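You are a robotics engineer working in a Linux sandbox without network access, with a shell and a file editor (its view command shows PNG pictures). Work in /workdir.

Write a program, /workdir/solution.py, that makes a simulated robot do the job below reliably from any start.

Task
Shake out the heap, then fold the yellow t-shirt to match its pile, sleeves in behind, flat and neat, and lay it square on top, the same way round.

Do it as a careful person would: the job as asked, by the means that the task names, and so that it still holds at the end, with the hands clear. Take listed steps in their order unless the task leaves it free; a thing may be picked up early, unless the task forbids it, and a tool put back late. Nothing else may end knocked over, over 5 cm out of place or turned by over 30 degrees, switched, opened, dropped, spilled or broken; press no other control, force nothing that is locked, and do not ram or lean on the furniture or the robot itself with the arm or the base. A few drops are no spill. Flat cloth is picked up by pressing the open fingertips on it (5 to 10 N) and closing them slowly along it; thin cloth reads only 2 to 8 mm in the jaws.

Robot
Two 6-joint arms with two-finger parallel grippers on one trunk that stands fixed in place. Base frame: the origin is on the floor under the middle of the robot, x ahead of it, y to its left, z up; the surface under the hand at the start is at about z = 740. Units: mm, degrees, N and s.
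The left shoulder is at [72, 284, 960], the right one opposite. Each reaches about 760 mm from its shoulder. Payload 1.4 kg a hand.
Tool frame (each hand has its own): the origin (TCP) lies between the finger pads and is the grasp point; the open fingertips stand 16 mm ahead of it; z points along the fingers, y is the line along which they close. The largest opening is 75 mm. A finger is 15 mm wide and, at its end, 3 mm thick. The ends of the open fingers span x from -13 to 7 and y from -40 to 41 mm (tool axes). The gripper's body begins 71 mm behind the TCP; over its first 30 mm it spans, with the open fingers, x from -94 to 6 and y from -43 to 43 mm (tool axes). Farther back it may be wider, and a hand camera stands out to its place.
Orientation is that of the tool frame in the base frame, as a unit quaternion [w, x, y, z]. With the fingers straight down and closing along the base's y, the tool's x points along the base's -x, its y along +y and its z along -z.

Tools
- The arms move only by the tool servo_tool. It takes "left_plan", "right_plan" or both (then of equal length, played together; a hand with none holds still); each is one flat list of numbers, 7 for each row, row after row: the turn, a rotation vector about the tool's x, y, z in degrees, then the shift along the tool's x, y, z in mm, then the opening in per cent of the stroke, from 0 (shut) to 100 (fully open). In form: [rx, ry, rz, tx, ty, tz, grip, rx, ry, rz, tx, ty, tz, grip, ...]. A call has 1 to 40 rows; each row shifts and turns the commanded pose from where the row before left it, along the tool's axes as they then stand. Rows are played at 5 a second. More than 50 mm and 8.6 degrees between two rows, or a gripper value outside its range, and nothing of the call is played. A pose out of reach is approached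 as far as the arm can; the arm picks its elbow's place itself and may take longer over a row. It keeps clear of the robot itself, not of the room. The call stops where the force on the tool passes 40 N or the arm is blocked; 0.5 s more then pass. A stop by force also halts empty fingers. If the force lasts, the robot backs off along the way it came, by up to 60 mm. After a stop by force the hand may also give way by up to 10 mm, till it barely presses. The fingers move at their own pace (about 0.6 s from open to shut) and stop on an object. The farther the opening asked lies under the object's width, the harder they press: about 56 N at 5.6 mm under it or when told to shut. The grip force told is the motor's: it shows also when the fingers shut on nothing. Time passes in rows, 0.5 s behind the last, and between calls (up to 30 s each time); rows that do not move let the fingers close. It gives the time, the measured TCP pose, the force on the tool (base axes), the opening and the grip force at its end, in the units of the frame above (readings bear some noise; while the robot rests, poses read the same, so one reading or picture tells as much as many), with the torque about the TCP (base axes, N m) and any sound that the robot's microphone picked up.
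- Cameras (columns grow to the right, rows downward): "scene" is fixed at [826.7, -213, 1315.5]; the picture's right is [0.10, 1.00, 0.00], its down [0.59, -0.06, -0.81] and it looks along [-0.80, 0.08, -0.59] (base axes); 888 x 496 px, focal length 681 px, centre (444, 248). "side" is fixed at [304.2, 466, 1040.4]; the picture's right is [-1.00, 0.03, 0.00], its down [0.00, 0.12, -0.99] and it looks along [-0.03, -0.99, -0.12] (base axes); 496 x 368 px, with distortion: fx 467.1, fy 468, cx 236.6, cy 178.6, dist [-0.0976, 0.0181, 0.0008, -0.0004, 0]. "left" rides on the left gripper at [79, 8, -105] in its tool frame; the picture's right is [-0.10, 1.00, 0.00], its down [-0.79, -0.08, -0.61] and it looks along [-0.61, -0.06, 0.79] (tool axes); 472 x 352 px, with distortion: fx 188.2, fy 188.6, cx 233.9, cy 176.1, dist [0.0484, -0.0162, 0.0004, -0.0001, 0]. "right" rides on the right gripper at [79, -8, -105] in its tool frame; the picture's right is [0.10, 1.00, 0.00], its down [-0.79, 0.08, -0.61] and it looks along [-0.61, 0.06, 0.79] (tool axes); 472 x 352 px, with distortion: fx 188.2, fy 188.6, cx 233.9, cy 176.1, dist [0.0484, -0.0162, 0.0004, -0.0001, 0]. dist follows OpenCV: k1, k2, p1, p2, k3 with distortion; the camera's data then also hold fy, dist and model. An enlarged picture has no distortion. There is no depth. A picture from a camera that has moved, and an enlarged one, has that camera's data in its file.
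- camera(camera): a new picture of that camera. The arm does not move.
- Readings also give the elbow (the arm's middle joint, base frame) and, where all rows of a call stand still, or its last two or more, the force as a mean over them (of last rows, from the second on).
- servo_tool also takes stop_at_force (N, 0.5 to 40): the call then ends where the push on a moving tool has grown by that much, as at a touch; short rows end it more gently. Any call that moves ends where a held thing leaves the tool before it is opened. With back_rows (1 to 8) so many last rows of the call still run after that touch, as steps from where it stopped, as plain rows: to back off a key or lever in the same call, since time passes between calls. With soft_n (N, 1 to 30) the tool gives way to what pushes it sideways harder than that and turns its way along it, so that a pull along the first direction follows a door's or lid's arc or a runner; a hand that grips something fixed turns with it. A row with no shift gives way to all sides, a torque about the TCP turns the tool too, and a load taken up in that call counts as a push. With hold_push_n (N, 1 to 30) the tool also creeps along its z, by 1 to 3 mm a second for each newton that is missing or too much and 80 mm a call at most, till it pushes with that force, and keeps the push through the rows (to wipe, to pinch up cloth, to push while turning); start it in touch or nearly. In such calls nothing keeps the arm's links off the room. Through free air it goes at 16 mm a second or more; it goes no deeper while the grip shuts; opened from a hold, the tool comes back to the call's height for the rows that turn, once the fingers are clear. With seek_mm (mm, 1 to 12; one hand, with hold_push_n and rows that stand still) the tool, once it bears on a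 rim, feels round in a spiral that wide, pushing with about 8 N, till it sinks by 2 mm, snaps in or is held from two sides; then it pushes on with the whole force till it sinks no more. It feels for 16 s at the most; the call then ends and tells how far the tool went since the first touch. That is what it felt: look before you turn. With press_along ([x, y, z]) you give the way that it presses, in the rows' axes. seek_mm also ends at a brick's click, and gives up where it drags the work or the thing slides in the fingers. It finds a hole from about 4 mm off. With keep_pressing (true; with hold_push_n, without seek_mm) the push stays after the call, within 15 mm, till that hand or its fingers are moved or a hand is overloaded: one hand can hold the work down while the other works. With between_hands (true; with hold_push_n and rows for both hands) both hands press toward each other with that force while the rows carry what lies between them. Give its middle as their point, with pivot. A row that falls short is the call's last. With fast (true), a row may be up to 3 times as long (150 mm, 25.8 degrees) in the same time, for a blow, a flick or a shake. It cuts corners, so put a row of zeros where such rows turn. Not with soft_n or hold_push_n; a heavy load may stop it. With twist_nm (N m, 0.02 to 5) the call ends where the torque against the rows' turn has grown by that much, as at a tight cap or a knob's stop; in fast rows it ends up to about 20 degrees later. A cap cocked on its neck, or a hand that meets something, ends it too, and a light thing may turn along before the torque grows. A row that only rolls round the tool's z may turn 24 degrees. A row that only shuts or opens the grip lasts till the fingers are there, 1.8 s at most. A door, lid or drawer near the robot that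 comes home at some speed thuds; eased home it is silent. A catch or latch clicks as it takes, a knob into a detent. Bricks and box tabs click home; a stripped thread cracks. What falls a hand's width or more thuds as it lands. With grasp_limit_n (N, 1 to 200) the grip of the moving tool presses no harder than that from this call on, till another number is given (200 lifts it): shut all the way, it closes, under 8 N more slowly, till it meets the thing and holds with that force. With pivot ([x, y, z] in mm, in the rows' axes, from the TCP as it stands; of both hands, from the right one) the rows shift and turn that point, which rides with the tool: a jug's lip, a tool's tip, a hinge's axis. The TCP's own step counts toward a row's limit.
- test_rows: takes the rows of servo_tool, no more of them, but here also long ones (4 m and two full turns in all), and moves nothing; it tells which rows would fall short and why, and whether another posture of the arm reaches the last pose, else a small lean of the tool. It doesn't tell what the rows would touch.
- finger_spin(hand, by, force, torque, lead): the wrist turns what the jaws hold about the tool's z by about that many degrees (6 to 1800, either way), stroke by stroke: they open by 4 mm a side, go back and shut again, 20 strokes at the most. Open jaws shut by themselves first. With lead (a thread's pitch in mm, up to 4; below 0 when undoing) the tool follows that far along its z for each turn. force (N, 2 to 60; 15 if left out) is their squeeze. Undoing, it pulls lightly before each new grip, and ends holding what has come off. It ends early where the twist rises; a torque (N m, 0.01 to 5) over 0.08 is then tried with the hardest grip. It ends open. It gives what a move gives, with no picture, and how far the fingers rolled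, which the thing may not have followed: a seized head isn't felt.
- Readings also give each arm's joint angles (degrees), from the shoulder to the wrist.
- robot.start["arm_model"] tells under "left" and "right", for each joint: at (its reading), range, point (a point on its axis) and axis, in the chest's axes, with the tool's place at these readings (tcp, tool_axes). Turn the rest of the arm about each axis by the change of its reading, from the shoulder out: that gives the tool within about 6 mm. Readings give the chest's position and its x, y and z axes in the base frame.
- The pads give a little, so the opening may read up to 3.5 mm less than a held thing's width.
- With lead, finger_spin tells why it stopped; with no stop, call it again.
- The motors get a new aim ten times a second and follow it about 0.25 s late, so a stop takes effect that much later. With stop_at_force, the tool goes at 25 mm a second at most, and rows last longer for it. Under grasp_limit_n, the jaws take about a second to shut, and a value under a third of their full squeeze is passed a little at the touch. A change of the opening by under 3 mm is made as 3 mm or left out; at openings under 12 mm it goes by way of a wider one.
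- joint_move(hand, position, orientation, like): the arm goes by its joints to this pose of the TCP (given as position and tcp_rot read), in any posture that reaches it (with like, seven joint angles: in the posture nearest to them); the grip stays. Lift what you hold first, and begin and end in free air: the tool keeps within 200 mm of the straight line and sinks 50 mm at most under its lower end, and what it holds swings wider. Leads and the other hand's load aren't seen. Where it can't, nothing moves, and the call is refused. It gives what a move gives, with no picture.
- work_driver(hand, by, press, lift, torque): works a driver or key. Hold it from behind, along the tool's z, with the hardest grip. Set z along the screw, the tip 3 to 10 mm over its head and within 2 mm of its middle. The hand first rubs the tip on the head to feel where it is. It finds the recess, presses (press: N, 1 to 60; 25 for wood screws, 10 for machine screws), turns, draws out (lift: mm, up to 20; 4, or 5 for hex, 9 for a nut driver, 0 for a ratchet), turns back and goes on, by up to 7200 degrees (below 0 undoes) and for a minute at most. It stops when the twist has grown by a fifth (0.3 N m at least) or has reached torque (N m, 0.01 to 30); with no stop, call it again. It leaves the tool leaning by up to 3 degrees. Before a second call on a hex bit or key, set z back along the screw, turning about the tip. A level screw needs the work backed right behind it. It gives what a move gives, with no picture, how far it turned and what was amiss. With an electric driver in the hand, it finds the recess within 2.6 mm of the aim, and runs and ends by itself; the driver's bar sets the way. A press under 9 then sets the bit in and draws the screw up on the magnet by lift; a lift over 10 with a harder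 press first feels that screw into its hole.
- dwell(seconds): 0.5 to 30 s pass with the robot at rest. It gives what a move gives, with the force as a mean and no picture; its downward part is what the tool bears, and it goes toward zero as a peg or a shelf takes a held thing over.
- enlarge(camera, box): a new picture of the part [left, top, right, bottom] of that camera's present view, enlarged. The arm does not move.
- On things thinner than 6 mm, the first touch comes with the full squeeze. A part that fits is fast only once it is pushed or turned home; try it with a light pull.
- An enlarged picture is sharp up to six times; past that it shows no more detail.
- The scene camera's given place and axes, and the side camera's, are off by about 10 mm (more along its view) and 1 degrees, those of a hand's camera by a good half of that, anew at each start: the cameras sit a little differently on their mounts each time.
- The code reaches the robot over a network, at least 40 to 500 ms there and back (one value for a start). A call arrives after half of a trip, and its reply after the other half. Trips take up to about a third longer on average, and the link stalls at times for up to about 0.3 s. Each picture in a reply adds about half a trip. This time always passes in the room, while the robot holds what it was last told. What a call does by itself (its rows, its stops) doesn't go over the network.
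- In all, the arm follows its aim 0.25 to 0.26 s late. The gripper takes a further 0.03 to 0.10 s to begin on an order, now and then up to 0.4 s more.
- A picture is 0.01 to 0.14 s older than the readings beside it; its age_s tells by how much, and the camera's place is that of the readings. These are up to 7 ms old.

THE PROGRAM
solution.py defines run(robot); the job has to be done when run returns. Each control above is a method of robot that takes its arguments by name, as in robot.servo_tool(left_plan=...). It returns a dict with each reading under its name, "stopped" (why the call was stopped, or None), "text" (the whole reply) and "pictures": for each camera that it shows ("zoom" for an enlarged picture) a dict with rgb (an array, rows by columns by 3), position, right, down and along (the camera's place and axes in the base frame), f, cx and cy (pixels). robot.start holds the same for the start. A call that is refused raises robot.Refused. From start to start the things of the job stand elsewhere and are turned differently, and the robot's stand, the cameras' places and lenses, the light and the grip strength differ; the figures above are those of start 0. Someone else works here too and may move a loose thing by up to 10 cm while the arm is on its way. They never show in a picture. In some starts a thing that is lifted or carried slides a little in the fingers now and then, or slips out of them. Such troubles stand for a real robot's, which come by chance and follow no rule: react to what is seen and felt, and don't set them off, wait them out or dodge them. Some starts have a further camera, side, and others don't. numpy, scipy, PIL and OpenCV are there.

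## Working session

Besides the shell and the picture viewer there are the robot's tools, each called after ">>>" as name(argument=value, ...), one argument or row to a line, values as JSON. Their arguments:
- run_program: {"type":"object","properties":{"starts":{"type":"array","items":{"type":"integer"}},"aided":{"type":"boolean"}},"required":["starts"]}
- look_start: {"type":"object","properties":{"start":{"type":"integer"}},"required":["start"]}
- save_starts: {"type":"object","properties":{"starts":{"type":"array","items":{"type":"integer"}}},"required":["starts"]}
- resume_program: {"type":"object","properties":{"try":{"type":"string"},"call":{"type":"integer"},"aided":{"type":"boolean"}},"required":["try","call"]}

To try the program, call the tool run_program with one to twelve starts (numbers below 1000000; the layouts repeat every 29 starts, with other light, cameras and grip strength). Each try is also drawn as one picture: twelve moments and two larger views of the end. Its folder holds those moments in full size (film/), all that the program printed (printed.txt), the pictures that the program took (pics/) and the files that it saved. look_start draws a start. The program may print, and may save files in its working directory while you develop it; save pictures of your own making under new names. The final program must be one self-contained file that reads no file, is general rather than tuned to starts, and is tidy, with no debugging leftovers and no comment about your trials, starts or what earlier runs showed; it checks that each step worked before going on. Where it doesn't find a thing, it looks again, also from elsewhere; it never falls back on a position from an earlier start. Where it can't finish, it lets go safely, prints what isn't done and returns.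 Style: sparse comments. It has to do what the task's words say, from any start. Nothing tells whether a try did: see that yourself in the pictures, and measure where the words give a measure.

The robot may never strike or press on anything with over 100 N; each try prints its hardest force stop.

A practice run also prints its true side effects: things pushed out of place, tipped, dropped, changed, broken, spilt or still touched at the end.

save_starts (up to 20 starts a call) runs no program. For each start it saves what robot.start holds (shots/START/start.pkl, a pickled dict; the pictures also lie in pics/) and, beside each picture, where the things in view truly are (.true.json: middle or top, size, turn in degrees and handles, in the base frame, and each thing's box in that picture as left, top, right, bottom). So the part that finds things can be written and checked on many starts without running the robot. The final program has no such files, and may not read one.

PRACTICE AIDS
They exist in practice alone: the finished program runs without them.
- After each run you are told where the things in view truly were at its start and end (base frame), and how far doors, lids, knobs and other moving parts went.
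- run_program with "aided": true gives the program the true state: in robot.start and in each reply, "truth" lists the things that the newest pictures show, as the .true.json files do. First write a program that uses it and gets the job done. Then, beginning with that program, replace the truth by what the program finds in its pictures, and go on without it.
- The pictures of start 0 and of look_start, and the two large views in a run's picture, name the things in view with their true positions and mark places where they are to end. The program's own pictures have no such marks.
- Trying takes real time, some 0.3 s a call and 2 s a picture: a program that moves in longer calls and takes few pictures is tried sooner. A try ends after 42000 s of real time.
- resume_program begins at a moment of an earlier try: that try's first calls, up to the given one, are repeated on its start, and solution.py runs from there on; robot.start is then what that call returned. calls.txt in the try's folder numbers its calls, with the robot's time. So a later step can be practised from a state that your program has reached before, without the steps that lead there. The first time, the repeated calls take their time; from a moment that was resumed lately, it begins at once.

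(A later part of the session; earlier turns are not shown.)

View /workdir/v/a.jpg

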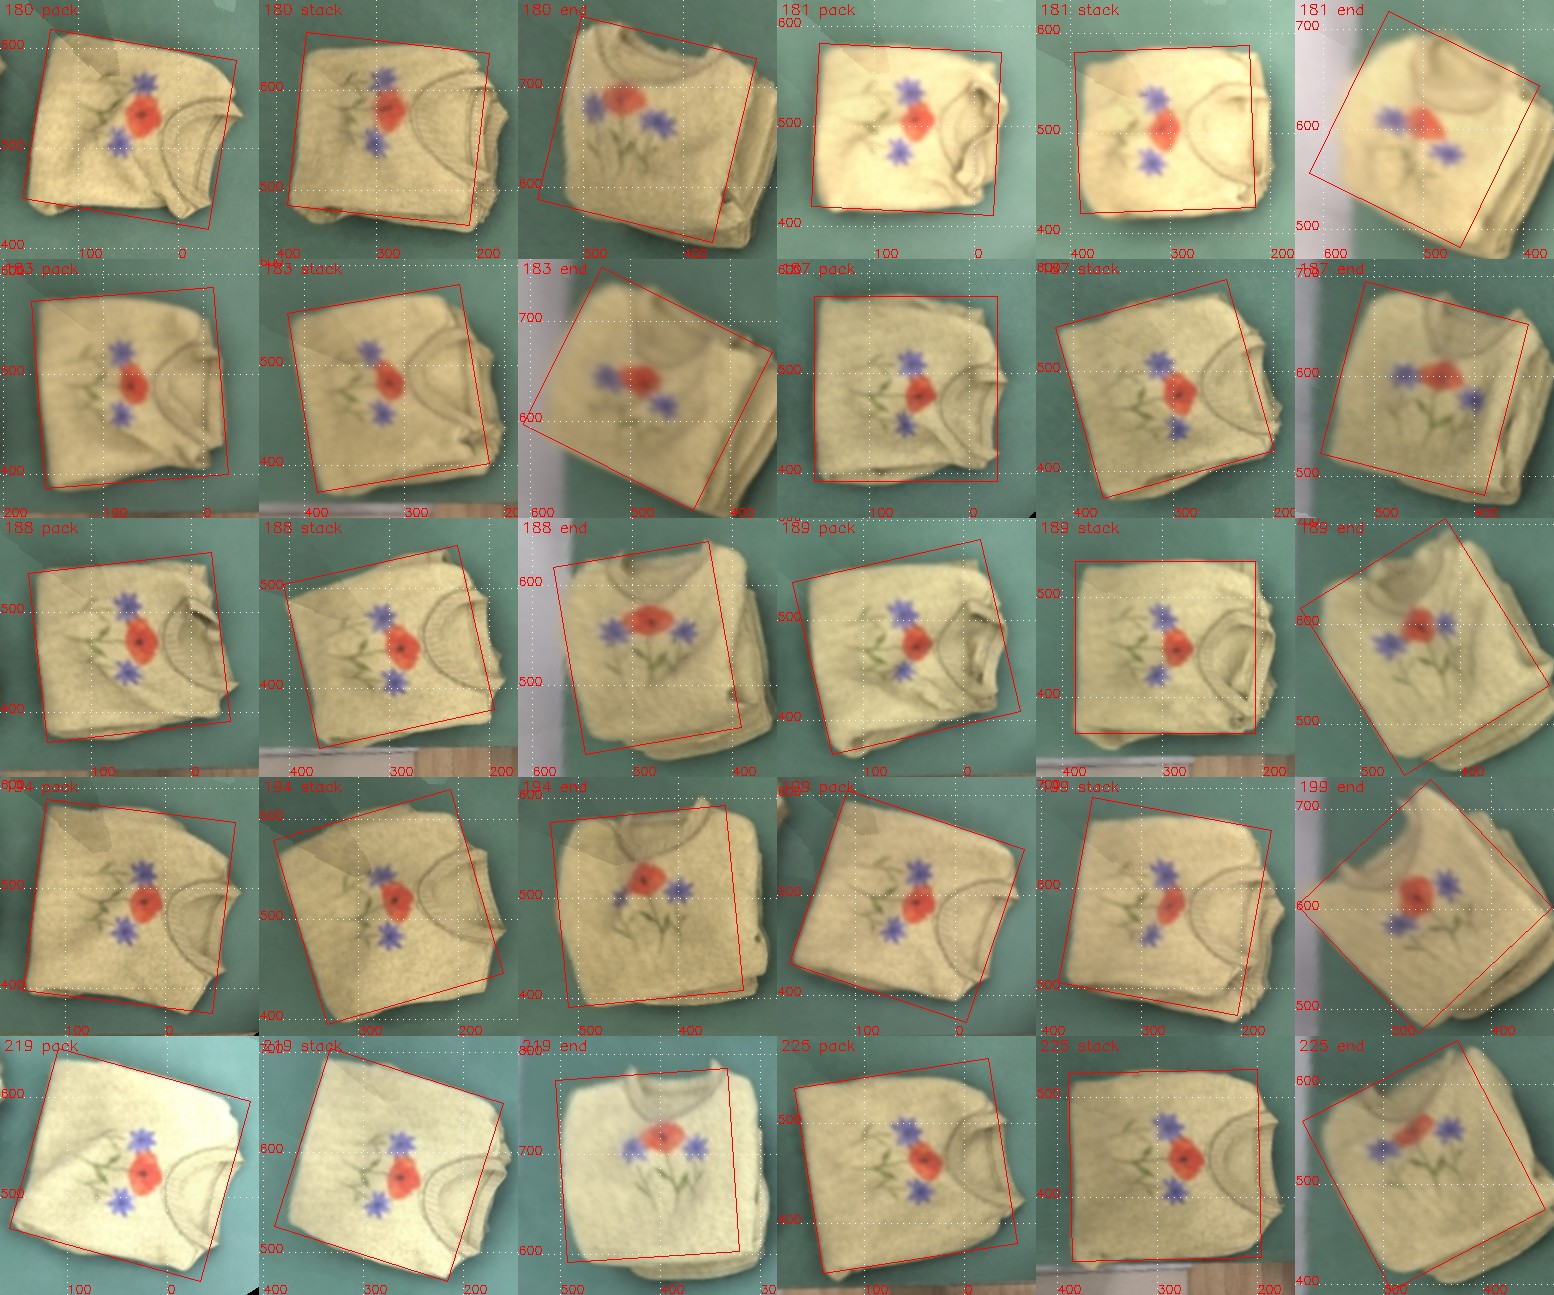

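View /workdir/v/b.jpg

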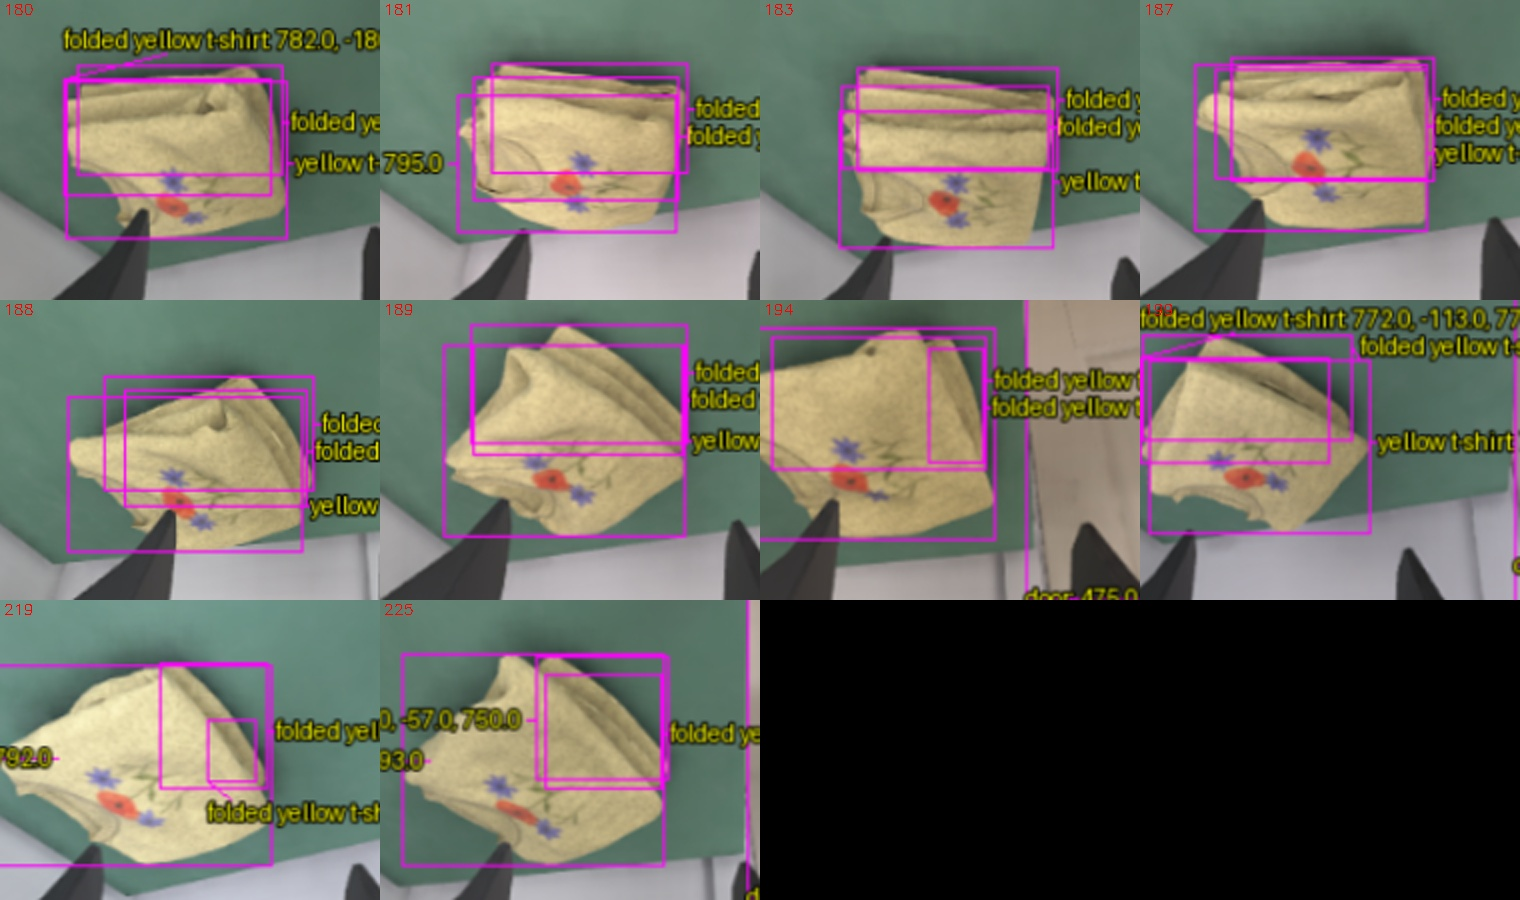

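```bash
cd /workdir; ls; ls dev | head -100; wc -l solution.py
```

```text
dev
pics
runs
shots
solution.py
start0
v
M10.pkl
M13.pkl
M19.pkl
M21.pkl
M27.pkl
M28.pkl
MM10.pkl
MM13.pkl
MM19.pkl
MM21.pkl
MM27.pkl
MM28.pkl
X10.pkl
X19.pkl
X21.pkl
ab.py
all.sh
ba.py
ba2.py
backs.py
beamhf.pkl
bites.py
bites2.py
bites3.py
chg.py
draws.py
drift.py
dv.py
e1.py
e10.py
e11.py
e12.py
e14.py
e15.py
e16.py
e17.py
e2.py
e21.py
e22.py
e23.py
e24.py
e25.py
e26.py
e28.py
e29.py
e3.py
e31.py
e32.py
e33.py
e34.py
e35.py
e37.py
e38.py
e39.py
e4.py
e40.py
e41.py
e42.py
e43.py
e45.py
e46.py
e47.py
e48.py
e5.py
e50.py
e51.py
e52.py
e60.py
e61.py
e62.py
e63.py
e64.py
e65.py
e66.py
e67.py
e68.py
e69.py
e70.py
e71.py
e72.py
e73.py
e74.py
e75.py
e76.py
e77.py
e78.py
ed.py
edges.py
edit1.py
edit2.py
ends.py
fake.py
fakeviews.json
ff.py
final.py
gate.py
graze.py
homes.py
judge.py
kin.py
1627 solution.py
```

```bash
cd /workdir; python3 -c "import ast;ast.parse(open('solution.py').read());print('parses')"; ls dev/old/c23b; cmp solution.py dev/old/c23b/solution.py && echo same; grep -nE "open\(|pickle|truth|imwrite|np\.load|np\.save|\.json" solution.py; grep -nE "^(import|from) " solution.py; ls -t runs | head -12
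```

```text
parses
p_geo.py
p_hands.py
p_job.py
p_rig.py
p_see.py
solution.py
same
2:import copy
3:import itertools
4:import re
5:from collections import namedtuple
6:from contextlib import suppress
8:import cv2
9:import numpy as np
10:from scipy import ndimage
11:from scipy.optimize import least_squares, minimize
12:from scipy.spatial.distance import cdist
13:from scipy.spatial.transform import Rotation
118_start181
118_start199
118_start219
118_start189
118_start225
118_start180
118_start183
118_start188
118_start194
118_start187
117_start160
117_start195
```

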